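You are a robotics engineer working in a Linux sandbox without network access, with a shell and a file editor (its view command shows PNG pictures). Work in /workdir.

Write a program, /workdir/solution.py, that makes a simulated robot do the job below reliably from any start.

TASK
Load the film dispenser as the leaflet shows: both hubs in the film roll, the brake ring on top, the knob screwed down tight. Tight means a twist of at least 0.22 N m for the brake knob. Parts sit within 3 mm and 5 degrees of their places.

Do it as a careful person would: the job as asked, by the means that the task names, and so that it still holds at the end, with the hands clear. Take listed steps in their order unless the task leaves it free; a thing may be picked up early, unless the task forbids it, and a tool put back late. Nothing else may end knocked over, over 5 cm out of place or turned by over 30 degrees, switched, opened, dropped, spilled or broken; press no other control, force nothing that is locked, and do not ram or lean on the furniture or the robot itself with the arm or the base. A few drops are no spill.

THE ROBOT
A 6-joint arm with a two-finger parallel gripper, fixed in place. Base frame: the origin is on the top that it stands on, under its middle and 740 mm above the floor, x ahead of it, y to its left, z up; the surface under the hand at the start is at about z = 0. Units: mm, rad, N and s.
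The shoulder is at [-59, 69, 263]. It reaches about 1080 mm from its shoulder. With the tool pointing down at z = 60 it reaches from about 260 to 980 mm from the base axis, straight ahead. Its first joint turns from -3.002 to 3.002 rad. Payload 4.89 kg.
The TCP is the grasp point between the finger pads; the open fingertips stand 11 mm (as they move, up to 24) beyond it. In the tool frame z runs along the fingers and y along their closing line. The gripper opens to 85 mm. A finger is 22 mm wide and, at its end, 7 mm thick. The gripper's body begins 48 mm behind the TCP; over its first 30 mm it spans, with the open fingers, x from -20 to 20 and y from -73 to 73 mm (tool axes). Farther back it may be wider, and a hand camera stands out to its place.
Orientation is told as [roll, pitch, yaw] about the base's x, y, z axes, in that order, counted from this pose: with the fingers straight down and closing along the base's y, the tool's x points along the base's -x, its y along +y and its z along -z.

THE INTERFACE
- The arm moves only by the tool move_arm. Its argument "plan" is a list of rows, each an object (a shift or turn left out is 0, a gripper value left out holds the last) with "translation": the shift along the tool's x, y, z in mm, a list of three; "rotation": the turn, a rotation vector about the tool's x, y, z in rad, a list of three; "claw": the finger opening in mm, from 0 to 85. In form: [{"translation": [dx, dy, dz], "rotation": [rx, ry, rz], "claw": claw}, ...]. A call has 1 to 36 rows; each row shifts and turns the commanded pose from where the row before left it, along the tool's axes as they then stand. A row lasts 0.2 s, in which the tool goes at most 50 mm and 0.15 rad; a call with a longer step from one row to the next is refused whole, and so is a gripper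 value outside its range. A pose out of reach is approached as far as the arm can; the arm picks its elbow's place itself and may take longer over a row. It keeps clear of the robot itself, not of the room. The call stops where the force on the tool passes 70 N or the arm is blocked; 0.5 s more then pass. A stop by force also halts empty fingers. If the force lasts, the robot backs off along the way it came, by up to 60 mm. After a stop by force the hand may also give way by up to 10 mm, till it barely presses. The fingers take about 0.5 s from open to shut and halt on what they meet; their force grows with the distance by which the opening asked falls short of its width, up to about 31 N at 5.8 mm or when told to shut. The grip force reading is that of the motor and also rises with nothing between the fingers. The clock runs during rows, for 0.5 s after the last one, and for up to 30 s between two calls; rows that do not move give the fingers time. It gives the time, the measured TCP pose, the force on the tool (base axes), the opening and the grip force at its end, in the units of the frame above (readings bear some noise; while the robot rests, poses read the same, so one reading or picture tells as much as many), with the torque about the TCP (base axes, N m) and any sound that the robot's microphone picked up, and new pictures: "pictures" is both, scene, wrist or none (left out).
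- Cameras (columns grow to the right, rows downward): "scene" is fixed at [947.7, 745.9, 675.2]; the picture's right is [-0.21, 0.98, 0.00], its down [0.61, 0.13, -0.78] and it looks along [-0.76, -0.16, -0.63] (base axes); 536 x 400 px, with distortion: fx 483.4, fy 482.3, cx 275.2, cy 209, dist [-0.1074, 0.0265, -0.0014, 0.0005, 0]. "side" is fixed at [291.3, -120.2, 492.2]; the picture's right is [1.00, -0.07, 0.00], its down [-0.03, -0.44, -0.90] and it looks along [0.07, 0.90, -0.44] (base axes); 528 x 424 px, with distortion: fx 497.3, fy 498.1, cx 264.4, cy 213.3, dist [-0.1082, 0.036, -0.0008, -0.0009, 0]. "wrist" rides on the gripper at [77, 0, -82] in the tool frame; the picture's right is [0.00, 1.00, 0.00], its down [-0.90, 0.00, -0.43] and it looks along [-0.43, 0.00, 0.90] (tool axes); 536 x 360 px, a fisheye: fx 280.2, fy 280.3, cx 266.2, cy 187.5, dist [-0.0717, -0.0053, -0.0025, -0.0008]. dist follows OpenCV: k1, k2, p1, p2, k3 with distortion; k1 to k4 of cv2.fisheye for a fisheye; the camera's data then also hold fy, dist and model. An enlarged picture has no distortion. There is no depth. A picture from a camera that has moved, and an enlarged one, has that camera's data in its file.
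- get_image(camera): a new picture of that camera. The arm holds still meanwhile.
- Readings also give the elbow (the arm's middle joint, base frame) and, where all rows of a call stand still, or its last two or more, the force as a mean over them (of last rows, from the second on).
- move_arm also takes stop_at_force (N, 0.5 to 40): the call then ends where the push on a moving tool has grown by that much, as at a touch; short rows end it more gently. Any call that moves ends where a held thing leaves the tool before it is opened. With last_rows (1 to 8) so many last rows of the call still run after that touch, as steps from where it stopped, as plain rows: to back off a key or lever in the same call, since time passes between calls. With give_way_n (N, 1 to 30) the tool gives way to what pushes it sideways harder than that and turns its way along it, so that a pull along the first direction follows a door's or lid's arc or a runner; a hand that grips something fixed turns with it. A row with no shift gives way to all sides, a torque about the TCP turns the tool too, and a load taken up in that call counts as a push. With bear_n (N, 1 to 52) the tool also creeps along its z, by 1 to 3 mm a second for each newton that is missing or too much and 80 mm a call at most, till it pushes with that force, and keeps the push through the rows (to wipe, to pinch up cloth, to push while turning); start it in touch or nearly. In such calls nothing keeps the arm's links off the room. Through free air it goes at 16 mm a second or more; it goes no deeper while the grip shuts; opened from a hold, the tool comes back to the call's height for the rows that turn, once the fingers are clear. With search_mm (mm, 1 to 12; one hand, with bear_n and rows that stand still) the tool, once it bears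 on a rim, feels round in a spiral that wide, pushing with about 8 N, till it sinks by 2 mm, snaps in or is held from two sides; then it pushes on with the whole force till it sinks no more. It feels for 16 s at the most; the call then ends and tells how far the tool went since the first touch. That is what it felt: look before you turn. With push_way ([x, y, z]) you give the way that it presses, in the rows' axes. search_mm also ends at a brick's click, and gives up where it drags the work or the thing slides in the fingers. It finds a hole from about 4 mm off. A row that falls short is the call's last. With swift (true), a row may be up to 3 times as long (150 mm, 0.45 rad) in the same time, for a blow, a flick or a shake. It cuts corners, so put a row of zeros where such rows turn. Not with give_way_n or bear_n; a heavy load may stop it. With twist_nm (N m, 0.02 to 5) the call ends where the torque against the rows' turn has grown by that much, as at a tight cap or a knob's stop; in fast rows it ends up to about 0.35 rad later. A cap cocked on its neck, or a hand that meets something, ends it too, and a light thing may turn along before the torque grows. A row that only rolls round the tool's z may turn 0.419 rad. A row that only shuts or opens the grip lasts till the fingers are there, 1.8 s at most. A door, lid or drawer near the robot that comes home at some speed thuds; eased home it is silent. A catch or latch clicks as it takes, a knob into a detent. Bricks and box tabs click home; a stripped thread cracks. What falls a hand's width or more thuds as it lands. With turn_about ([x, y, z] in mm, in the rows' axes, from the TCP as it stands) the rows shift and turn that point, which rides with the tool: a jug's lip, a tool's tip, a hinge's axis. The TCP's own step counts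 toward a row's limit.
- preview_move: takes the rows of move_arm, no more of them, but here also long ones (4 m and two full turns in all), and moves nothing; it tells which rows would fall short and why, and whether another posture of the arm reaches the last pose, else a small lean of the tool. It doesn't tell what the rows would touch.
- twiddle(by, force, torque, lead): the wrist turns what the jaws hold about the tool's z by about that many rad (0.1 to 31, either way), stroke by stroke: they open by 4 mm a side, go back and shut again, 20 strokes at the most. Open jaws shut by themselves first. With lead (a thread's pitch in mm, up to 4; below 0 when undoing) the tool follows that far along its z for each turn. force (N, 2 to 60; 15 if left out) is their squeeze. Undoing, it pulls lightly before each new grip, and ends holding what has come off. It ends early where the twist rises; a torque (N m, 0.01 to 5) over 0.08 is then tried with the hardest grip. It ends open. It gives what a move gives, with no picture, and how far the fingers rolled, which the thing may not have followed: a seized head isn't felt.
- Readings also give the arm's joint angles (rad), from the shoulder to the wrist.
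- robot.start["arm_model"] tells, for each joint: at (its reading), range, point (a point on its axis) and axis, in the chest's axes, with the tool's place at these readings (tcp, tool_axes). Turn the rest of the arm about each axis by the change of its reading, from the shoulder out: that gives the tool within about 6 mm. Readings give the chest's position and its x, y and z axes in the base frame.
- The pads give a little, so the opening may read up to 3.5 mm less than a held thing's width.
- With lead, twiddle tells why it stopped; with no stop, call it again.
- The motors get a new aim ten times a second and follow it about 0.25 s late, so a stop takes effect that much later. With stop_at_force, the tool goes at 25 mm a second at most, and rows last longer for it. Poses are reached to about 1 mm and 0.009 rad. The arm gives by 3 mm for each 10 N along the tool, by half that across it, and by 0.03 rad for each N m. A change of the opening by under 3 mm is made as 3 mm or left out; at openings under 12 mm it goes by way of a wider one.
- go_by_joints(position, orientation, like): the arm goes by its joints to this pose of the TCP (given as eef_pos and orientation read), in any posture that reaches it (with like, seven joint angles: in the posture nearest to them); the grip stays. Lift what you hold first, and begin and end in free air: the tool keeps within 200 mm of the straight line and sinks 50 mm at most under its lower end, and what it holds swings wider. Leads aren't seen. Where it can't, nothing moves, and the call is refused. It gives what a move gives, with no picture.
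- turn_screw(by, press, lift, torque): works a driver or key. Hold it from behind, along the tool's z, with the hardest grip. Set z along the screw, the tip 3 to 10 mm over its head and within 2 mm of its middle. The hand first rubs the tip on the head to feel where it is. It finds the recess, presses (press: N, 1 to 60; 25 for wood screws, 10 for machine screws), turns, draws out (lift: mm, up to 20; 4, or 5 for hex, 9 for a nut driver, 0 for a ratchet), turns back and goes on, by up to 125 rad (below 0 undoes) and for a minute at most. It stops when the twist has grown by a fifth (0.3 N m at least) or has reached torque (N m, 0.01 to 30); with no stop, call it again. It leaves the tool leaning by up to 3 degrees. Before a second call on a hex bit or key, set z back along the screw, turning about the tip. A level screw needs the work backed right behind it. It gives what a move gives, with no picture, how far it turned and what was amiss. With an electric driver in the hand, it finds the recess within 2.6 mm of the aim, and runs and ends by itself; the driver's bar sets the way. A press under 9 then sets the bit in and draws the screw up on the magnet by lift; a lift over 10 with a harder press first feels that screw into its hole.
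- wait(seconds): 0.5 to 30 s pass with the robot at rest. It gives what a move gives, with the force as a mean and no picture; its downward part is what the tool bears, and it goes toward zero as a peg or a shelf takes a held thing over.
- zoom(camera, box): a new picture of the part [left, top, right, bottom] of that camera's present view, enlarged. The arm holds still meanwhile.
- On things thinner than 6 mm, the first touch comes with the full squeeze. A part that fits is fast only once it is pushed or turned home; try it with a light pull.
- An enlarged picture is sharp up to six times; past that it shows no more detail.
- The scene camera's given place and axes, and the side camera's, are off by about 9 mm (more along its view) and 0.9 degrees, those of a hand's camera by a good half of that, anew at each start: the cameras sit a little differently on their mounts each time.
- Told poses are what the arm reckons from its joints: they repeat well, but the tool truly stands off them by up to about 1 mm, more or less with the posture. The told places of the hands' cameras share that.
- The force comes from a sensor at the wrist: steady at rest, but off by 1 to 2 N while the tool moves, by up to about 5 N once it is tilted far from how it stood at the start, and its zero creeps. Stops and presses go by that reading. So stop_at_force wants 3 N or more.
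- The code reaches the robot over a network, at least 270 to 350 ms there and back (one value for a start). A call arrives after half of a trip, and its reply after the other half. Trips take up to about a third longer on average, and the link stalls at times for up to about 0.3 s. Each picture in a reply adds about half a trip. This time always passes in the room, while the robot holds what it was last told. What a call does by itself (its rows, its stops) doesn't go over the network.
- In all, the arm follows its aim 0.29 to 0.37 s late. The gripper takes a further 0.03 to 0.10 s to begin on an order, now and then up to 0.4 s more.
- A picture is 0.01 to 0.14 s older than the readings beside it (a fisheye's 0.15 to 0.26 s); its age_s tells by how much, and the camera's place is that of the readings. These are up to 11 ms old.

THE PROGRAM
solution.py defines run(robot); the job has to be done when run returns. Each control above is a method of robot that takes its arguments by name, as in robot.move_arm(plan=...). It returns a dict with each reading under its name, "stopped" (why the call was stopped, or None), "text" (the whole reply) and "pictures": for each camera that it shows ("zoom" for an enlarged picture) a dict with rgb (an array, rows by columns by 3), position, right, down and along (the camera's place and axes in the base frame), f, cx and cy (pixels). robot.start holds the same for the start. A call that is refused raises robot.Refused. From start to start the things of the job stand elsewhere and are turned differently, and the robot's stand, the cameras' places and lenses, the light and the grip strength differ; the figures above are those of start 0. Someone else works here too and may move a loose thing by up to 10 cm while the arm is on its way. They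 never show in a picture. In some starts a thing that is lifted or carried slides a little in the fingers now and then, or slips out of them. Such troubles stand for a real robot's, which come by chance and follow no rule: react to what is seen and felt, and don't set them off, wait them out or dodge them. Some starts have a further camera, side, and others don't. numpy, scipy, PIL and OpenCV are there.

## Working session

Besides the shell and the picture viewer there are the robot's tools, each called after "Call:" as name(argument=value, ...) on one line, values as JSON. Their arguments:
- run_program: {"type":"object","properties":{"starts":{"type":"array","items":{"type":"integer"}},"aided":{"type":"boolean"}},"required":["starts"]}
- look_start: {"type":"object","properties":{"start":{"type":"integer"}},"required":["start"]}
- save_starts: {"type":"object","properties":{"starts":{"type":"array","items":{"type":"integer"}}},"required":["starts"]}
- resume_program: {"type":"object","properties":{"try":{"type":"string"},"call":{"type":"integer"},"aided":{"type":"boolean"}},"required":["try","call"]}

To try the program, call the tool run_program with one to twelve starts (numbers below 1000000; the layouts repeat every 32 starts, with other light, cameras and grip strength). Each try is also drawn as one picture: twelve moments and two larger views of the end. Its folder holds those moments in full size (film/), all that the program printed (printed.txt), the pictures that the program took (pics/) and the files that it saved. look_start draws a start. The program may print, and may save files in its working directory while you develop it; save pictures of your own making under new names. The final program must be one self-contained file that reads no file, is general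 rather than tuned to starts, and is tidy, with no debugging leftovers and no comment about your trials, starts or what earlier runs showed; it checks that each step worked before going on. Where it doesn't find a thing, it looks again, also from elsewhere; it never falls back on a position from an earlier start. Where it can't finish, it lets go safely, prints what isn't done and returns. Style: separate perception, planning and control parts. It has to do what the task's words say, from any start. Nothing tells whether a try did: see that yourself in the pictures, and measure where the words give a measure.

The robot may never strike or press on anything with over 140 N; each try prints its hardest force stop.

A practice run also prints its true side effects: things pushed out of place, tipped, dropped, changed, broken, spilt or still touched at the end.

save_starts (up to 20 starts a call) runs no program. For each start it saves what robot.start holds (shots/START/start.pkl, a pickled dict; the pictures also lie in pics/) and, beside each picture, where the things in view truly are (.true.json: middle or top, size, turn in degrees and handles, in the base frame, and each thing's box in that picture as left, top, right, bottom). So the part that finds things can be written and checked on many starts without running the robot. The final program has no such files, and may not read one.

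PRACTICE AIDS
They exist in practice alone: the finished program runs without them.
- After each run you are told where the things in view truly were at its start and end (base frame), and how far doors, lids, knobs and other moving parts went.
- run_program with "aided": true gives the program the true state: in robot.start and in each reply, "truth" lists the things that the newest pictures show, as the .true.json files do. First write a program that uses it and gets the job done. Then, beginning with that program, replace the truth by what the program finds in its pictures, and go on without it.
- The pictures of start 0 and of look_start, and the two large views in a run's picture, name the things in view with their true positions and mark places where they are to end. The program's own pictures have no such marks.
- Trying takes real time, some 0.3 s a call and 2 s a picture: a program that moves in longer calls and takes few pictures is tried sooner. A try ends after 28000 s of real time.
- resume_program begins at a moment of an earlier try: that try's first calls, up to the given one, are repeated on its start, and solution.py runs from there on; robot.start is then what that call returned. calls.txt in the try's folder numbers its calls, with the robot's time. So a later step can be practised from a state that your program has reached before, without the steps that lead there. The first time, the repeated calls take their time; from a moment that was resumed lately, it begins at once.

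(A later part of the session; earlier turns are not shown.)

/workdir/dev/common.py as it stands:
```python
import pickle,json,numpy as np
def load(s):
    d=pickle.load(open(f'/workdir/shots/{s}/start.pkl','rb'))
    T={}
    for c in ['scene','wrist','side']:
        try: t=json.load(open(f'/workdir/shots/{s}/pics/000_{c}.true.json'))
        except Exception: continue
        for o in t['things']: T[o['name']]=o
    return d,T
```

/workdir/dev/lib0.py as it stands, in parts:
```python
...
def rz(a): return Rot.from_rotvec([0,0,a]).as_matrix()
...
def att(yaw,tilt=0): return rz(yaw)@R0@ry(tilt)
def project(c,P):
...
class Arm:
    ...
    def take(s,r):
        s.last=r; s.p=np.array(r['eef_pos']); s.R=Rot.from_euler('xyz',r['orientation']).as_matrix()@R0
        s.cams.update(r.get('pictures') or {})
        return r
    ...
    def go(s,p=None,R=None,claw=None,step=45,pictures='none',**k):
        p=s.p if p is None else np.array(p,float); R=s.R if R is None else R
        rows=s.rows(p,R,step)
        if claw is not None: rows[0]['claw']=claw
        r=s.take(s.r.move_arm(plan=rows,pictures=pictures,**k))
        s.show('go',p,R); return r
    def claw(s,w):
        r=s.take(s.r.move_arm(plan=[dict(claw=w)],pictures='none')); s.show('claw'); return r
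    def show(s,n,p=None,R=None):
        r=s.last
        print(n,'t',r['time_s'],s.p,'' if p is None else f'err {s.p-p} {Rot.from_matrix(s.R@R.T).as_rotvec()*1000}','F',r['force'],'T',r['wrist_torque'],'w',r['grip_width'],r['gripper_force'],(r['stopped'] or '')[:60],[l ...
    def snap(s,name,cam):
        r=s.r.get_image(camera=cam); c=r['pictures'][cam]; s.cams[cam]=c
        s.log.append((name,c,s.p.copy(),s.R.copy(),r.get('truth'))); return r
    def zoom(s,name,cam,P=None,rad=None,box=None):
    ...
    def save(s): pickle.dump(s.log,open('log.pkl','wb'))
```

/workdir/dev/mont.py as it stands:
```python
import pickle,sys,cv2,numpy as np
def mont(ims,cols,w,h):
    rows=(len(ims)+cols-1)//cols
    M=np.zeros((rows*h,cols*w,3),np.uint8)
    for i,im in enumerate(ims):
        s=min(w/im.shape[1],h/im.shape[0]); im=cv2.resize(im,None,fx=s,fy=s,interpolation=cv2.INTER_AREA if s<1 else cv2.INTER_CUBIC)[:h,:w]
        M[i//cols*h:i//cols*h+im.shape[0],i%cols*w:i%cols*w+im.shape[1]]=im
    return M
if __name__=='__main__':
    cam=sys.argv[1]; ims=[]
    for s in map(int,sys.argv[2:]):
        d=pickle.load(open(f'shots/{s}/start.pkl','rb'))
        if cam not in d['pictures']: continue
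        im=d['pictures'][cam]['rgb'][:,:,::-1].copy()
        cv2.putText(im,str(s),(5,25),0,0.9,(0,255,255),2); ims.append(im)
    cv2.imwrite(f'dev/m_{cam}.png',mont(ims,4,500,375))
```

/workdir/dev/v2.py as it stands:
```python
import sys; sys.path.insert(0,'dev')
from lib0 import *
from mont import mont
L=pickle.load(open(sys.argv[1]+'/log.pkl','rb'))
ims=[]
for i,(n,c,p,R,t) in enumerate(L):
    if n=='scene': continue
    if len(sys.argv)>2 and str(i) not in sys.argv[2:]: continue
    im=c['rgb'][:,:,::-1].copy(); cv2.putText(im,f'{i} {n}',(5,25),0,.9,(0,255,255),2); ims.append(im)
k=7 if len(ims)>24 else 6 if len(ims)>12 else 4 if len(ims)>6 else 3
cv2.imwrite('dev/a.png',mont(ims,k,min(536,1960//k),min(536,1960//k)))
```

Call:
run_program(starts=[4], aided=true)

```text
start 4: the program ran to its end; ended at 92 s after 54 calls; force stops 0; side effects: none; picture: runs/006_start4/film.png
truly, at the start (base frame, mm): film dispenser middle [185.0, 507.0, 80.0], turned 54.0 degrees; black hub middle [332.0, 725.0, 16.0], turned -99.0 degrees; stretch film roll middle [492.0, 667.0, 50.0], turned -17.0 degrees; orange hub middle [488.0, 841.0, 17.0], turned -120.0 degrees; brake ring middle [381.0, 823.0, 5.0], turned -127.0 degrees; brake knob middle [356.0, 541.0, 13.0], turned -166.0 degrees
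truly, at the end (base frame, mm): film dispenser middle [185.0, 507.0, 80.0], turned 54.0 degrees; black hub middle [332.0, 725.0, 16.0], turned -99.0 degrees; stretch film roll middle [492.0, 667.0, 50.0], turned -17.0 degrees; orange hub middle [488.0, 841.0, 17.0], turned -120.0 degrees; brake ring middle [381.0, 823.0, 5.0], turned -127.0 degrees; brake knob middle [356.0, 541.0, 13.0], turned -166.0 degrees; leaflet middle [203.0, 922.0, 133.0], turned 50.0 degrees
[331.8 724.8 220.5] err [-0.2 -0.2  0.5] [4.04 2.94 1.  ] F [0.2, -0.2, -0.6] T [0.05, 0.07, -0.01] w 85.1 0.0  []
go t 33.0 [332.2 725.4 141.6] err [ 0.2  0.4 -0.4] [-2.49  1.73 -0.11] F [0.8, 0.7, -0.3] T [-0.07, 0.15, 0.03] w 85.1 0.1  []
go t 38.9 [332.7 724.7  82.4] err [ 0.7 -0.3  0.4] [ 0.  0. -3.] F [-0.3, 0.5, 0.7] T [-0.09, -0.04, 0.01] w 85.1 0.0  []
go t 43.0 [331.8 724.7  61.6] err [-0.2 -0.3 -0.4] [-2.   -5.77  4.04] F [-0.1, 2.6, 1.2] T [-0.35, 0.05, -0.15] w 85.1 0.0  []
go t 45.4 [332.5 724.7 220.3] err [ 0.5 -0.3  0.3] [ 1.02  1.3  -0.87] F [0.1, 2.6, 0.7] T [-0.32, 0.06, -0.15] w 85.1 0.1  []
go t 49.0 [381.  822.9 219.7] err [ 0.  -0.1 -0.3] [ 2.12  3.89 -4.41] F [0.4, 0.2, -0.1] T [-0.03, 0.07, 0.01] w 85.1 0.0  []
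go t 50.4 [381.8 822.7 170.2] err [ 0.8 -0.3  0.2] [3.23 2.36 4.  ] F [0.5, 0.7, 0.4] T [-0.12, 0.09, 0.02] w 85.1 0.1  []
go t 56.3 [381.6 823.1 110.2] err [0.6 0.1 0.2] [-5.07 -7.7  -2.99] F [-0.3, 0.7, 0.5] T [-0.09, -0.05, 0.0] w 85.1 0.0  []
go t 60.5 [379.7 823.4  90.4] err [-1.3  0.4  0.4] [ 0.23  5.1  -3.18] F [0.0, 2.2, 1.4] T [-0.32, 0.08, -0.14] w 85.1 0.0  []
go t 62.6 [380.8 822.1 219.7] err [-0.2 -0.9 -0.3] [-0. -0.  1.] F [-0.2, 2.3, 0.2] T [-0.26, -0.02, -0.17] w 85.1 0.2  []
go t 66.2 [492.3 666.9 219.5] err [ 0.3 -0.1 -0.5] [ 2.11  3.9  -0.41] F [0.2, 0.9, 0.3] T [-0.12, 0.07, 0.01] w 85.1 0.1  []
go t 67.3 [492.4 667.  210.4] err [0.4 0.  0.4] [ 2.01 -4.45 -0.48] F [0.0, 0.5, 0.1] T [-0.07, 0.03, 0.0] w 85.1 0.0  []
go t 73.3 [491.6 667.  150.4] err [-0.4  0.   0.4] [-4.91  2.2  -3.  ] F [0.1, 0.4, 0.3] T [-0.07, 0.02, 0.02] w 85.1 0.1  []
go t 77.4 [492.1 666.7 129.9] err [ 0.1 -0.3 -0.1] [ 0.04 -3.18  4.3 ] F [-0.4, 2.5, 1.4] T [-0.35, 0.05, -0.16] w 85.1 0.0  []
go t 79.6 [492.4 666.9 220. ] err [ 0.4 -0.1  0. ] [-1.57  1.24 -2.  ] F [0.5, 2.7, 0.1] T [-0.29, 0.09, -0.14] w 85.1 0.1  []
go t 82.0 [487.8 840.9 220.9] err [-0.2 -0.1  0.9] [ 1.71 -2.08  0.13] F [0.7, 1.4, 0.2] T [-0.16, 0.1, -0.02] w 85.1 0.1  []
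go t 83.4 [488.  841.2 144.5] err [0.  0.2 0.5] [ 5.66 -2.68  0.12] F [0.4, 1.6, 0.4] T [-0.21, 0.09, -0.01] w 85.1 0.1  []
go t 86.7 [487.6 841.1  83.9] err [-0.4  0.1 -0.1] [-4.39 -0.99  0.83] F [-0.8, 2.0, 1.8] T [-0.26, 0.0, -0.13] w 85.1 0.1  []
go t 89.2 [487.8 840.6  64.4] err [-0.2 -0.4  0.4] [5.93 1.03 1.18] F [0.2, 2.1, 0.9] T [-0.28, 0.08, -0.07] w 85.1 0.1  []
go t 91.6 [488.1 841.4 219.2] err [ 0.1  0.4 -0.8] [-1.56  1.25 -2.  ] F [0.5, 2.1, 0.7] T [-0.28, 0.12, -0.08] w 85.1 0.2  []
```

```bash
cd /workdir; python3 dev/v2.py runs/006_start4
```

```text
(no output)
```

View /workdir/dev/a.png

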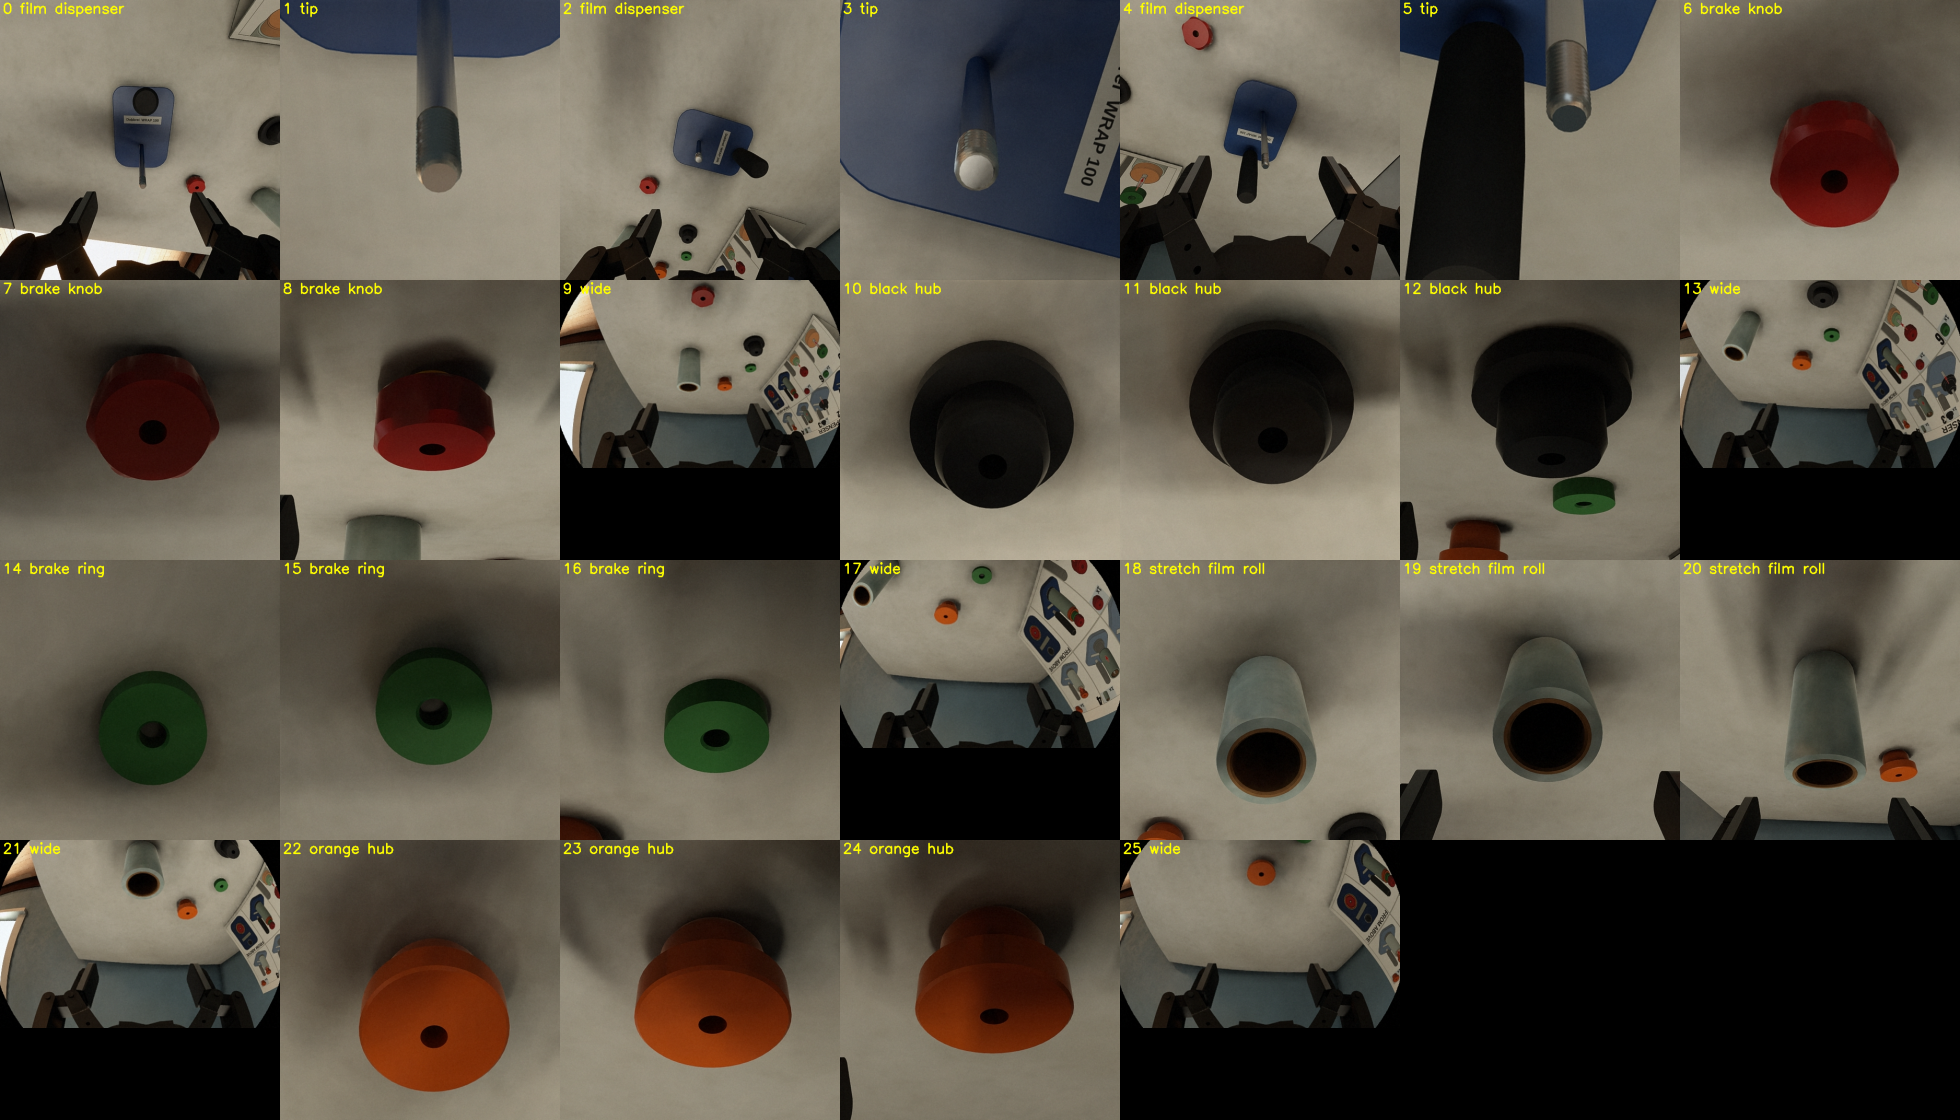

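```bash
cd /workdir; cat > dev/measure.py <<'E'
import sys; sys.path.insert(0,'dev')
from lib0 import *
from mont import mont
from scipy.optimize import least_squares
from scipy import ndimage as ndi
L=pickle.load(open('runs/006_start4/log.pkl','rb'))
TR={'black hub':[332,725,32],'stretch film roll':[492,667,100],'orange hub':[488,841,34],'brake ring':[381,823,9],'brake knob':[356,541,25]}
k=536/280
px={6:(1834,181),7:(153,432),8:(432,449),10:(992,466),11:(1272,439),12:(1551,459),14:(153,735),15:(433,712),16:(716,738),18:(1266,763),19:(1547,736),20:(1825,773),22:(434,1036),23:(712,1025),24:(994,1016)}
px={i:np.array([u%280*k,v%280*k]) for i,(u,v) in px.items()}
def fix(c,m):
    A=np.c_[c['right'],c['down'],c['along']]; B=A@Rot.from_rotvec(m[3:6]).as_matrix()
    return {**c,'position':c['position']+A@m[:3],'right':B[:,0],'down':B[:,1],'along':B[:,2]}
r=least_squares(lambda m:np.concatenate([project(fix(L[i][1],m),TR[L[i][0]])[0]-px[i] for i in px]),np.zeros(6),x_scale=[1,1,1,.01,.01,.01]); m=r.x
print(m[:3],m[3:]*57.3,r.fun)
tp={1:(439,178),3:(977,170),5:(1569,118)}
r=least_squares(lambda P:np.concatenate([project(fix(L[i][1],m),P)[0]-np.array([u%280*k,v%280*k]) for i,(u,v) in tp.items()]),[200,490,160]); print('tip',r.x,r.fun,rz(np.radians(-54))@(r.x-[185,507,0]))
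tip=r.x
def rect(c,O,X,Y,xr,yr,S,g):
    u,v=np.meshgrid(np.arange(xr[0],xr[1],1/S),np.arange(yr[1],yr[0],-1/S))
    P=O+u.reshape(-1,1)*X+v.reshape(-1,1)*Y
    im=cv2.remap(c['rgb'],project(c,P).reshape(u.shape+(2,)).astype(np.float32),None,cv2.INTER_CUBIC)
    im=(255*(im/255.)**0.55).astype(np.uint8)[:,:,::-1].copy()
    for x in range(xr[0],xr[1],g):
        for y in range(yr[0],yr[1],g): cv2.circle(im,(int((x-xr[0])*S),int((yr[1]-y)*S)),2 if x==0 or y==0 else 1,(0,255,255),-1)
    return im
Rd=rz(np.radians(54))
ims=[rect(fix(L[i][1],m),np.r_[tip[:2],14],Rd[:,0],Rd[:,1],(-100,100),(-80,120),3.2,10) for i in(0,2,4)]
ims+=[rect(fix(L[i][1],m),np.r_[tip[:2],134],Rd[:,0],Rd[:,1],(-50,50),(30,130),6.4,10) for i in(0,2,4)]
cv2.imwrite('dev/a.png',mont(ims,3,640,640))
pickle.dump(m,open('dev/m4.pkl','wb'))
E
python3 dev/measure.py
```

```text
[ -5.45  -0.93 -13.66] [-0.18  0.65 -0.87] [-1.12 -1.36  0.17  0.36 -2.41 -1.92  1.99 -0.09  0.43 -0.75  2.67 -3.24 -0.03 -2.6  -0.41  0.78  1.5  -0.91  1.13  4.64 -0.28  2.29  0.89  4.83 -2.49  2.38  1.24  0.28 -2.47  0.42]
tip [207.46 490.43 161.37] [-3.17  0.81  1.96  4.58  1.24 -2.41] [ -0.2  -27.91 161.37]
```

View /workdir/dev/a.png

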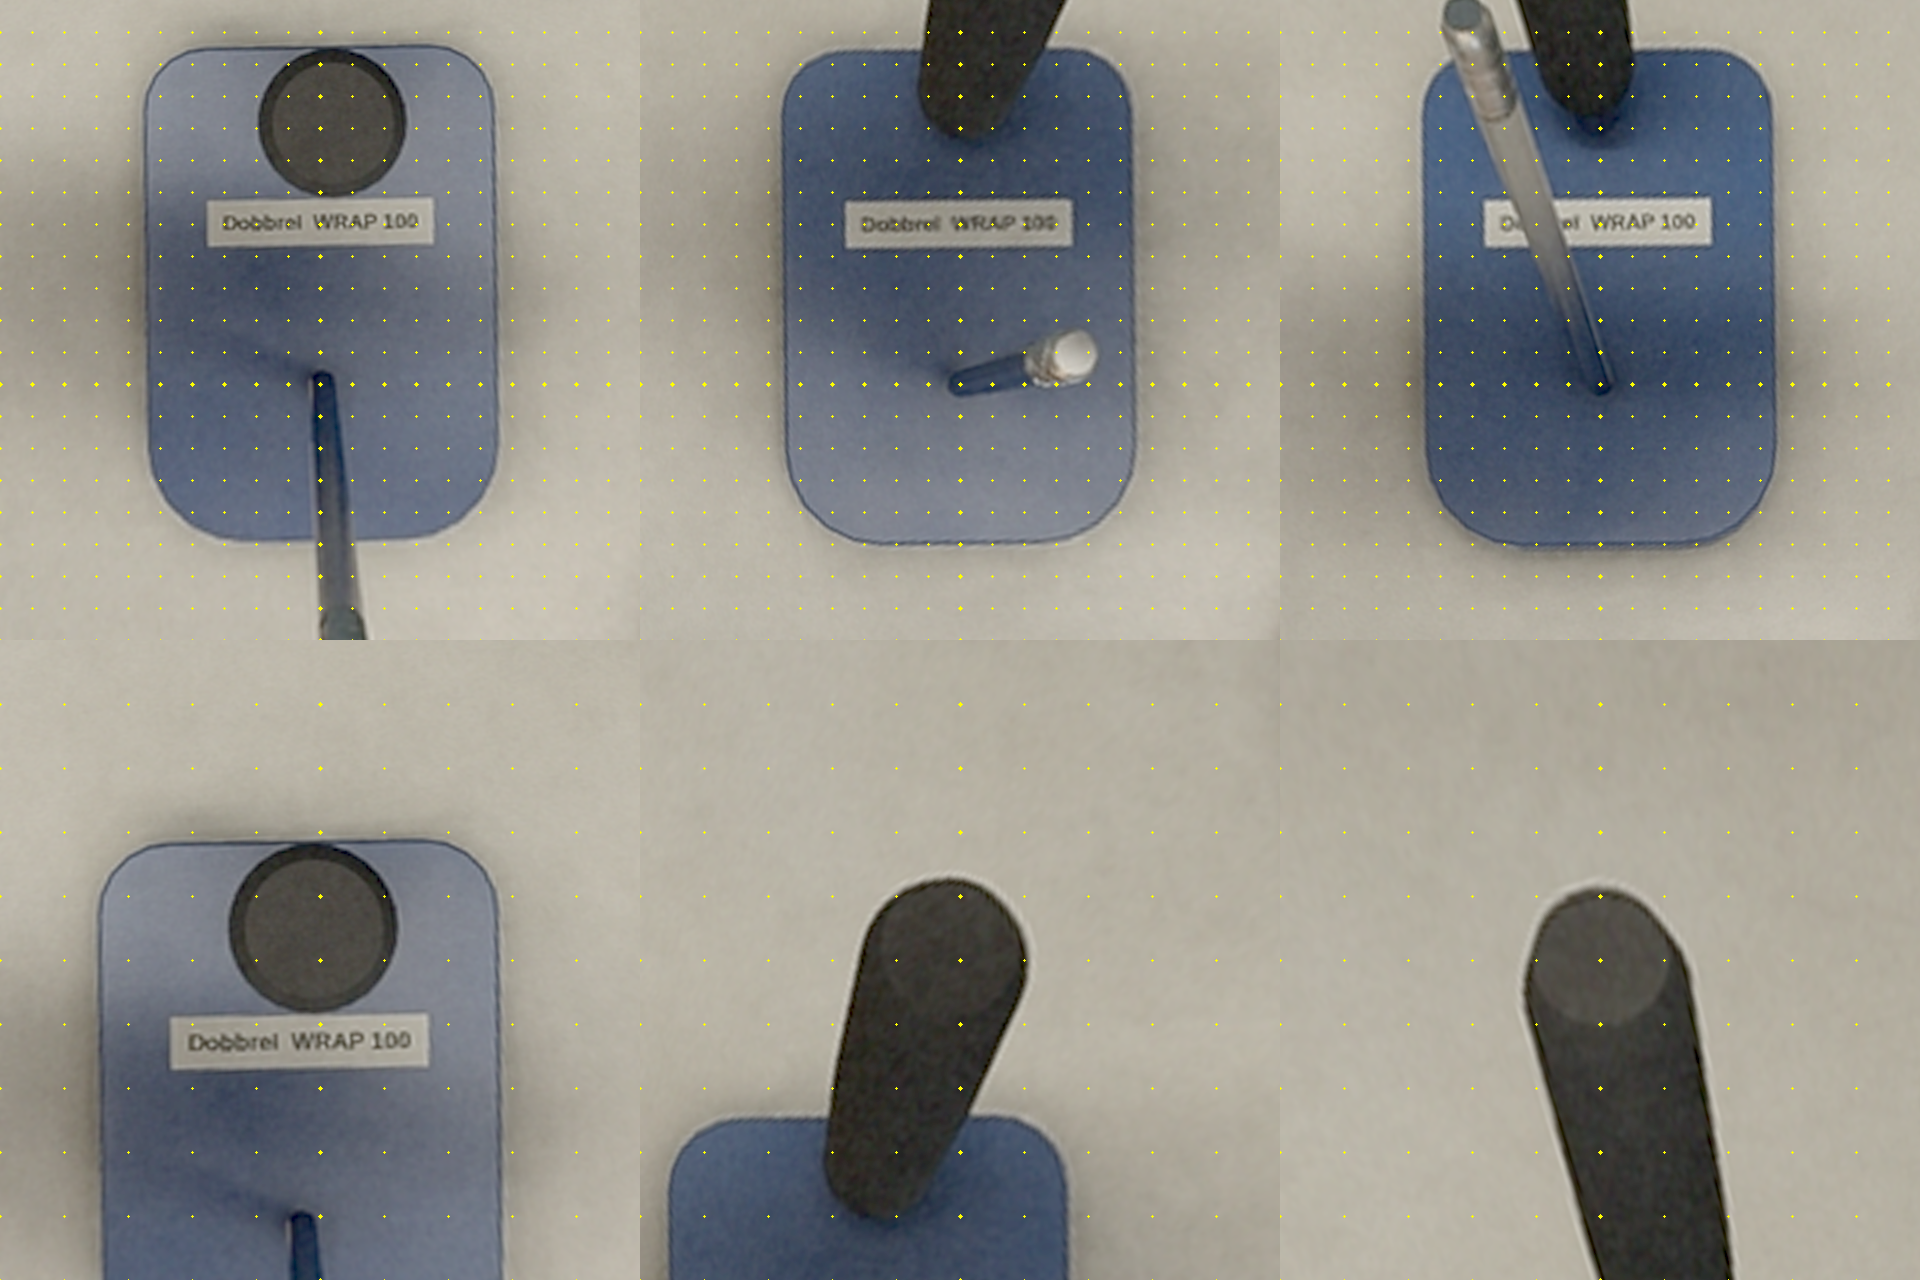

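```bash
cd /workdir; python3 -c "
import sys; sys.path.insert(0,'dev')
from common import *
for k,v in load(27)[1].items(): print(k,v['centre'],v['yaw'])
"
cat > dev/e2.py <<'E'
def run(robot):
    a=Arm(robot)
    try: job(a,robot)
    finally: a.save()
def truth(a,cam='side'):
    r=a.snap('scene',cam); T={t['name']:t for t in r['truth']}
    return T
def job(a,robot):
    T={t['name']:t for t in robot.start['truth']}
    D=T['film dispenser']; S=np.array(D['centre'])+rz(np.radians(D['yaw']))@[0,-27.5,0]; S[2]=0
    Z=np.array([0,0,1.])
    Y=np.radians(D['yaw'])+np.pi/2
    for n,gh,gd,tilt,yaw,seat,w,H in [('black hub',22,16,-0.42,0,14,37,32),('stretch film roll',82,3,0,0,24,56,100),('orange hub',28,14,0,0,102,50,34),('brake ring',5,19.5,0,0,136,36,10),('brake knob',15,12,0,0,146,42,25)]:
        print('=====',n)
        T.update(truth(a)); P=np.array(T[n]['centre']);P[2]=0
        R=att(yaw,tilt); off=-R[:,2]*gd+gh*Z
        a.go(P+260*Z,R,claw=85)
        a.go(P+off+50*Z,R,claw=min(85,w+24)); r=a.zoom(n,'wrist',P+H*.7*Z,50)
        T.update({t['name']:t for t in r['truth']}); P=np.array(T[n]['centre']);P[2]=0
        a.go(P+off+50*Z,R)
        a.go(P+off,R,stop_at_force=8)
        a.claw(0)
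        a.zoom(n+' gripped','wrist',P+H*.7*Z,50)
        a.go(P+off+175*Z,R)
        yw=Y+np.pi if tilt else Y
        if not tilt and np.cos(yw)<0: yw+=np.pi
        R=att(yw,tilt); off=-R[:,2]*gd+gh*Z
        back=rz(yw)@[40,0,0]
        a.go(S+off+175*Z+back,R)
        a.zoom('film dispenser','wrist',S+100*Z,90)
        r=a.zoom(n+' held','wrist',S+back+(175+H*.7)*Z,50); T.update({t['name']:t for t in r['truth']}); print(T[n],'expected',a.p-off)
        if a.last['grip_width']<5: return
        a.go(S+off+166*Z,R)
        a.go(S+off+166*Z,R)
        r=a.go(S+off+max(seat-3,145)*Z,R,stop_at_force=4,step=2)
        print('bottom at',(a.p-off)[2])
        if n!='brake knob':
            for z in np.r_[np.arange(115,seat+5,-30),seat-4]:
                r=a.go(S+off+z*Z,R,stop_at_force=8,step=4)
            print('bottom at',(a.p-off)[2]); print(truth(a).get(n))
            a.zoom('side','scene',S+100*Z,110)
            a.claw(w+16)
            a.go(a.p+(220-a.p[2])*Z,R,stop_at_force=8)
            print(truth(a,'wrist').get(n))
        else:
            a.zoom('side','side',S+150*Z,50)
            for i in range(4):
                a.go(R=a.R@rz(.7),step=2)
            a.zoom('side','side',S+150*Z,50)
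            for i in range(6):
                r=a.take(robot.twiddle(by=12,force=15,torque=0.3,lead=1.25)); a.show('tw'); print({k:(v['centre'],v['yaw'],v['tilt']) for k,v in truth(a).items()})
                a.zoom('side','side',S+150*Z,50)
                if r['stopped']: break
            a.go(a.p+80*Z)
            a.zoom('end','wrist',S+140*Z,50)
E
cat dev/lib0.py dev/e2.py > solution.py
```

```text
film dispenser [242.0, 745.0, 80.0] -165.0
black hub [166.0, 467.0, 16.0] 158.0
stretch film roll [317.0, 581.0, 50.0] -132.0
orange hub [260.0, 413.0, 17.0] -157.0
brake ring [11.0, 506.0, 5.0] -22.0
brake knob [169.0, 601.0, 13.0] -59.0
```

Call:
run_program(starts=[27], aided=true)

```text
start 27: the program ran to its end; ended at 394 s after 127 calls; force stops 0; side effects: none; picture: runs/007_start27/film.png
truly, at the start (base frame, mm): film dispenser middle [242.0, 745.0, 80.0], turned -165.0 degrees; black hub middle [166.0, 467.0, 16.0], turned 158.0 degrees; stretch film roll middle [317.0, 581.0, 50.0], turned -132.0 degrees; orange hub middle [260.0, 413.0, 17.0], turned -157.0 degrees; brake ring middle [11.0, 506.0, 5.0], turned -22.0 degrees; brake knob middle [169.0, 601.0, 13.0], turned -59.0 degrees
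truly, at the end (base frame, mm): film dispenser middle [242.0, 747.0, 80.0], turned -165.0 degrees; black hub middle [236.0, 773.0, 30.0], turned -95.0 degrees; stretch film roll middle [236.0, 773.0, 74.0], turned 153.0 degrees; orange hub middle [235.0, 773.0, 119.0], turned 127.0 degrees; brake ring middle [235.0, 773.0, 141.0], turned -97.0 degrees; brake knob middle [235.0, 773.0, 158.0], turned -143.0 degrees; leaflet middle [-118.0, 699.0, 133.0], turned 46.0 degrees
rt by 1.0 mm and 0.14 rad)']
go t 199.3 [235.5 771.6 180.8] err [0.4 0.  0.2] [  6.19  -0.76 699.99] F [-4.8, 4.4, 0.6] T [0.15, -0.18, -0.03] w 42.0 28.3  ['out of reach, approached as far as the arm can: row 1 (row 1: joint 6 at its end (1 is at the shoulder); short by 1.0 mm and 0.14 rad)']
tw t 254.7 [235.2 771.9 179.3]  F [0.2, -0.7, 0.2] T [0.1, 0.02, 0.0] w 61.6 0.0  ['mean force: [0.51, -0.55, -0.17]', 'fingers rolled: 12.008', 'strokes: 5']
{'film dispenser': ([242.0, 746.0, 80.0], -166.0, 0), 'black hub': ([236.0, 773.0, 30.0], -95.0, 0), 'stretch film roll': ([237.0, 773.0, 74.0], 153.0, 0), 'orange hub': ([236.0, 773.0, 119.0], 126.0, 0), 'brake ring': ([236.0, 773.0, 141.0], -97.0, 0), 'brake knob': ([236.0, 773.0, 163.0], -134.0, 0), 'leaflet': ([-118.0, 699.0, 133.0], 46.0, 0)}
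tw t 309.6 [235.1 773.1 178.1]  F [0.2, -1.5, 0.0] T [0.22, 0.01, -0.01] w 61.6 0.1  ['mean force: [0.38, -1.48, -0.14]', 'fingers rolled: 12.008', 'strokes: 5']
{'film dispenser': ([242.0, 746.0, 80.0], -166.0, 0), 'black hub': ([236.0, 773.0, 30.0], -95.0, 0), 'stretch film roll': ([236.0, 773.0, 74.0], 153.0, 0), 'orange hub': ([236.0, 773.0, 119.0], 127.0, 0), 'brake ring': ([235.0, 773.0, 141.0], -97.0, 0), 'brake knob': ([235.0, 773.0, 161.0], -101.0, 0), 'leaflet': ([-118.0, 699.0, 133.0], 46.0, 0)}
tw t 365.2 [235.4 773.1 176.5]  F [0.3, -0.4, 0.6] T [0.04, 0.03, 0.0] w 61.9 0.1  ['mean force: [0.65, -0.23, 0.46]', 'fingers rolled: 12.008', 'strokes: 5']
{'film dispenser': ([242.0, 747.0, 80.0], -165.0, 0), 'black hub': ([236.0, 773.0, 30.0], -95.0, 0), 'stretch film roll': ([236.0, 773.0, 74.0], 153.0, 0), 'orange hub': ([236.0, 773.0, 119.0], 127.0, 0), 'brake ring': ([235.0, 773.0, 141.0], -97.0, 0), 'brake knob': ([235.0, 773.0, 159.0], -68.0, 0), 'leaflet': ([-118.0, 699.0, 133.0], 46.0, 0)}
tw t 390.5 [235.  773.3 177.3]  F [0.4, -1.0, 1.1] T [0.15, 0.05, 0.0] w 61.9 0.0 the twist at the wrist rose to the torque asked for ['mean force: [0.4, -0.84, 1.0]', 'fingers rolled: 1.396', 'strokes: 3']
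{'film dispenser': ([242.0, 747.0, 80.0], -165.0, 0), 'black hub': ([236.0, 773.0, 30.0], -95.0, 0), 'stretch film roll': ([236.0, 773.0, 74.0], 153.0, 0), 'orange hub': ([235.0, 773.0, 119.0], 127.0, 0), 'brake ring': ([235.0, 773.0, 141.0], -97.0, 0), 'brake knob': ([235.0, 773.0, 158.0], -143.0, 0), 'leaflet': ([-118.0, 699.0, 133.0], 46.0, 0)}
go t 393.2 [235.1 772.8 257.5] err [ 0.1 -0.5  0.2] [0. 0. 0.] F [0.3, -0.9, 0.4] T [0.12, 0.03, -0.02] w 61.9 0.0  []
```

```bash
cd /workdir; sed -e 's/err \[[^]]*\] \[[^]]*\]//' -e 's/the force on the tool changed by as much a/FORCE/g' runs/007_start27/printed.txt | cut -c1-170 | awk '/=====/{c=0} {c++} c==1||c>7' | head -75;  python3 dev/v2.py runs/007_start27
```

```text
===== black hub
go t 20.4 [225.7 803.7 211.5]  F [-0.4, -1.9, -1.6] T [0.32, -0.06, -0.11] w 37.1 28.7  []
{'name': 'black hub', 'centre': [224.0, 810.0, 191.0], 'size': [56.0, 56.0, 32.0], 'yaw': -97.0, 'tilt': 0, 'foot_top_z': [175.0, 207.0]} expected [224.01 810.   174.89]
go t 22.9 [236.8 765.6 202.7]  F [0.7, -0.4, -1.3] T [0.09, 0.08, -0.02] w 37.1 29.6  []
go t 24.3 [236.6 765.7 202.7]  F [0.1, -1.5, -0.6] T [0.19, 0.0, -0.06] w 37.1 28.2  []
go t 27.5 [236.7 764.9 182.1]  F [-0.3, -0.7, -0.5] T [0.1, -0.05, -0.06] w 37.1 28.6  []
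bottom at 145.49057695500306
go t 30.1 [236.3 765.4 151.8]  F [0.0, -1.2, -0.1] T [0.15, -0.03, -0.07] w 37.1 28.8  []
go t 32.8 [236.4 764.7 121.8]  F [-0.7, -0.9, 0.1] T [0.15, -0.05, -0.06] w 37.1 28.7  []
go t 35.5 [236.9 765.1  91. ]  F [0.6, -1.3, -1.0] T [0.22, 0.06, -0.03] w 37.1 28.8  []
go t 38.4 [236.6 765.6  67.2]  F [0.1, -2.3, 0.1] T [0.3, -0.01, -0.05] w 37.1 29.0 stopped in row 8: FORCE ["stopped in row 8: FORCEs was asked; the commanded pose now l
go t 40.0 [236.6 765.4  66.9]  F [-0.3, -2.1, -0.4] T [0.29, -0.05, -0.07] w 37.1 28.9 stopped in row 3: FORCE ["stopped in row 3: FORCEs was asked; the commanded pose no
bottom at 30.290576955003075
{'name': 'black hub', 'centre': [235.0, 772.0, 46.0], 'size': [56.0, 56.0, 32.0], 'yaw': -97.0, 'tilt': 0, 'foot_top_z': [30.0, 63.0]}
claw t 42.6 [236.7 765.7  67.5]  F [0.6, -1.7, 0.1] T [0.24, 0.07, -0.04] w 53.2 0.0  ['mean force: [0.21, -1.64, -0.26]']
go t 49.7 [236.2 764.6 219.3]  F [-0.3, -1.3, -0.6] T [0.21, -0.06, -0.1] w 53.2 0.1  []
{'name': 'black hub', 'centre': [235.0, 772.0, 30.0], 'size': [56.0, 56.0, 32.0], 'yaw': -96.0, 'tilt': 0, 'foot_top_z': [14.0, 46.0]}
===== stretch film roll
go t 69.1 [244.8 732.7 259.6]  F [0.1, -0.9, -0.8] T [0.12, 0.01, 0.0] w 56.0 27.9  []
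{'name': 'stretch film roll', 'centre': [246.0, 732.0, 224.0], 'size': [56.0, 56.0, 100.0], 'yaw': 153.0, 'tilt': 0, 'foot_top_z': [173.0, 274.0]} expected [244.8 732.7 1
go t 71.6 [235.2 772.3 250.9]  F [0.8, -1.5, -0.8] T [0.22, 0.11, 0.01] w 56.0 28.5  []
go t 72.8 [235.5 771.2 251.3]  F [1.1, -1.0, -0.8] T [0.14, 0.15, 0.0] w 56.0 28.4  []
go t 76.0 [234.6 771.1 230.1]  F [0.0, -0.3, 0.0] T [0.05, 0.01, 0.01] w 56.0 28.6  []
bottom at 145.1
go t 78.7 [235.1 771.9 199.6]  F [1.2, -0.9, -0.5] T [0.12, 0.17, 0.01] w 56.0 28.0  []
go t 81.3 [235.1 772.9 170.4]  F [0.3, -0.2, -0.5] T [0.03, 0.03, 0.0] w 56.0 28.5  []
go t 84.0 [235.  770.3 139.5]  F [0.0, -0.7, 0.1] T [0.09, -0.01, 0.01] w 56.0 28.7  []
go t 87.0 [234.8 771.6 112.3]  F [0.1, -3.3, 0.3] T [0.25, 0.04, -0.01] w 56.0 28.0 stopped in row 9: FORCE ["stopped in row 9: FORCEs was asked; the commanded pose now l
bottom at 27.299999999999997
{'name': 'stretch film roll', 'centre': [235.0, 771.0, 77.0], 'size': [56.0, 56.0, 100.0], 'yaw': 153.0, 'tilt': 1, 'foot_top_z': [26.0, 127.0]}
claw t 89.6 [234.8 771.8 112.3]  F [-0.2, -0.7, -0.5] T [0.11, -0.01, -0.01] w 72.4 0.1  ['mean force: [0.03, -1.27, -0.47]']
go t 95.0 [234.8 771.7 220.1]  F [0.6, -0.5, -0.8] T [0.07, 0.09, -0.02] w 72.4 0.1  []
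{'name': 'stretch film roll', 'centre': [236.0, 772.0, 74.0], 'size': [56.0, 56.0, 100.0], 'yaw': 154.0, 'tilt': 0, 'foot_top_z': [24.0, 124.0]}
===== orange hub
go t 113.8 [245.2 733.2 217.9]  F [0.0, -1.2, 0.1] T [0.17, -0.01, -0.02] w 50.0 28.7  []
{'name': 'orange hub', 'centre': [245.0, 733.0, 193.0], 'size': [50.0, 50.0, 34.0], 'yaw': 128.0, 'tilt': 0, 'foot_top_z': [175.0, 210.0]} expected [245.2 733.2 175.9]
go t 116.3 [235.1 771.7 208.3]  F [0.6, -0.9, 0.3] T [0.15, 0.07, 0.01] w 50.0 28.5  []
go t 117.6 [235.1 771.8 207.9]  F [0.4, -0.9, 0.2] T [0.13, 0.04, 0.0] w 50.0 28.5  []
go t 120.9 [234.8 771.6 187.2]  F [-0.1, -0.9, 0.2] T [0.12, -0.01, 0.01] w 50.0 28.2  []
bottom at 145.2
go t 123.5 [234.8 771.8 156.9]  F [0.3, -1.0, 0.4] T [0.15, 0.03, 0.01] w 50.0 28.6  []
go t 125.8 [234.8 771.8 145.2]  F [-0.5, 0.3, 0.3] T [0.01, 0.02, -0.01] w 50.0 28.6 stopped in row 5: FORCE ["stopped in row 5: FORCEs was asked; the commanded pose now 
bottom at 103.19999999999999
{'name': 'orange hub', 'centre': [235.0, 772.0, 120.0], 'size': [50.0, 50.0, 34.0], 'yaw': 127.0, 'tilt': 0, 'foot_top_z': [103.0, 137.0]}
claw t 128.5 [234.8 771.8 145.2]  F [-0.1, -0.8, -0.1] T [0.1, 0.0, 0.01] w 66.1 0.0  ['mean force: [-0.21, -0.54, -0.09]']
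go t 132.6 [234.8 771.1 219.6]  F [0.6, -0.8, -0.3] T [0.11, 0.09, -0.01] w 66.1 0.1  []
{'name': 'orange hub', 'centre': [235.0, 772.0, 119.0], 'size': [50.0, 50.0, 34.0], 'yaw': 127.0, 'tilt': 0, 'foot_top_z': [102.0, 136.0]}
===== brake ring
go t 151.9 [245.  733.7 198.8]  F [-0.1, -1.5, 0.0] T [0.22, -0.03, -0.01] w 35.7 28.2  []
{'name': 'brake ring', 'centre': [245.0, 734.0, 179.0], 'size': [36.0, 36.0, 10.0], 'yaw': -96.0, 'tilt': 0, 'foot_top_z': [174.0, 184.0]} expected [245.  733.7 174.3]
go t 154.7 [234.5 771.6 191. ]  F [0.5, -0.8, 0.6] T [0.11, 0.06, -0.02] w 35.7 29.2  []
go t 156.0 [235.2 771.9 191.3]  F [0.9, -0.7, -0.2] T [0.08, 0.11, 0.01] w 35.7 28.1  []
go t 159.3 [235.1 771.9 169.1]  F [0.8, -0.3, 0.9] T [0.05, 0.12, 0.01] w 35.7 28.8  []
bottom at 144.6
go t 161.4 [234.8 771.  161.1]  F [0.0, -0.8, 1.2] T [0.17, 0.01, -0.02] w 35.7 29.0 stopped in row 4: FORCE ["stopped in row 4: FORCEs was asked; the commanded pose now 
bottom at 136.6
{'name': 'brake ring', 'centre': [235.0, 772.0, 141.0], 'size': [36.0, 36.0, 10.0], 'yaw': -96.0, 'tilt': 0, 'foot_top_z': [136.0, 146.0]}
claw t 164.0 [234.8 771.  161.1]  F [0.2, -1.1, 0.1] T [0.15, 0.02, 0.0] w 52.5 0.0  ['mean force: [0.23, -1.19, 0.2]']
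go t 167.6 [234.9 770.8 219.2]  F [-0.3, -1.1, -0.3] T [0.14, -0.04, -0.02] w 52.5 0.1  []
{'name': 'brake ring', 'centre': [235.0, 772.0, 141.0], 'size': [36.0, 36.0, 10.0], 'yaw': -96.0, 'tilt': 0, 'foot_top_z': [136.0, 146.0]}
===== brake knob
go t 186.5 [244.9 732.9 201.8]  F [0.0, -0.8, -0.2] T [0.1, -0.02, 0.0] w 42.0 28.6  []
{'name': 'brake knob', 'centre': [245.0, 733.0, 187.0], 'size': [42.0, 42.0, 25.0], 'yaw': -133.0, 'tilt': 0, 'foot_top_z': [175.0, 200.0]} expected [244.9 732.9 174.8]
go t 188.9 [234.4 771.4 193.4]  F [1.3, -0.9, -0.4] T [0.12, 0.18, 0.0] w 42.0 28.4  []
go t 190.1 [235.6 771.2 192.9]  F [1.2, -1.1, 0.2] T [0.16, 0.15, -0.01] w 42.0 29.0  []
go t 192.8 [234.3 771.7 180.6]  F [0.6, -0.4, 1.0] T [0.11, 0.08, 0.0] w 42.0 28.5 stopped in row 8: FORCE ["stopped in row 8: FORCEs was asked; the commanded pose now li
bottom at 153.6
go t 195.5 [234.1 771.6 180.5]  F [-2.6, 1.8, 0.1] T [0.16, 0.02, 0.05] w 42.0 28.8  ['out of reach, approached as far as the arm can: row 5 (row 5: joint 6 at its end (1
go t 196.8 [234.6 771.9 180.5]  F [-4.2, 2.4, 0.2] T [0.11, -0.21, -0.01] w 42.0 28.6  ['out of reach, approached as far as the arm can: row 1 (row 1: joint 6 at its end 
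go t 198.0 [235.1 771.6 180.6]  F [-5.0, 2.9, 0.8] T [0.11, -0.22, -0.03] w 42.0 28.6  ['out of reach, approached as far as the arm can: row 1 (row 1: joint 6 at its end 
go t 199.3 [235.5 771.6 180.8]  F [-4.8, 4.4, 0.6] T [0.15, -0.18, -0.03] w 42.0 28.3  ['out of reach, approached as far as the arm can: row 1 (row 1: joint 6 at its end 
tw t 254.7 [235.2 771.9 179.3]  F [0.2, -0.7, 0.2] T [0.1, 0.02, 0.0] w 61.6 0.0  ['mean force: [0.51, -0.55, -0.17]', 'fingers rolled: 12.008', 'strokes: 5']
{'film dispenser': ([242.0, 746.0, 80.0], -166.0, 0), 'black hub': ([236.0, 773.0, 30.0], -95.0, 0), 'stretch film roll': ([237.0, 773.0, 74.0], 153.0, 0), 'orange hub': 
tw t 309.6 [235.1 773.1 178.1]  F [0.2, -1.5, 0.0] T [0.22, 0.01, -0.01] w 61.6 0.1  ['mean force: [0.38, -1.48, -0.14]', 'fingers rolled: 12.008', 'strokes: 5']
{'film dispenser': ([242.0, 746.0, 80.0], -166.0, 0), 'black hub': ([236.0, 773.0, 30.0], -95.0, 0), 'stretch film roll': ([236.0, 773.0, 74.0], 153.0, 0), 'orange hub': 
```

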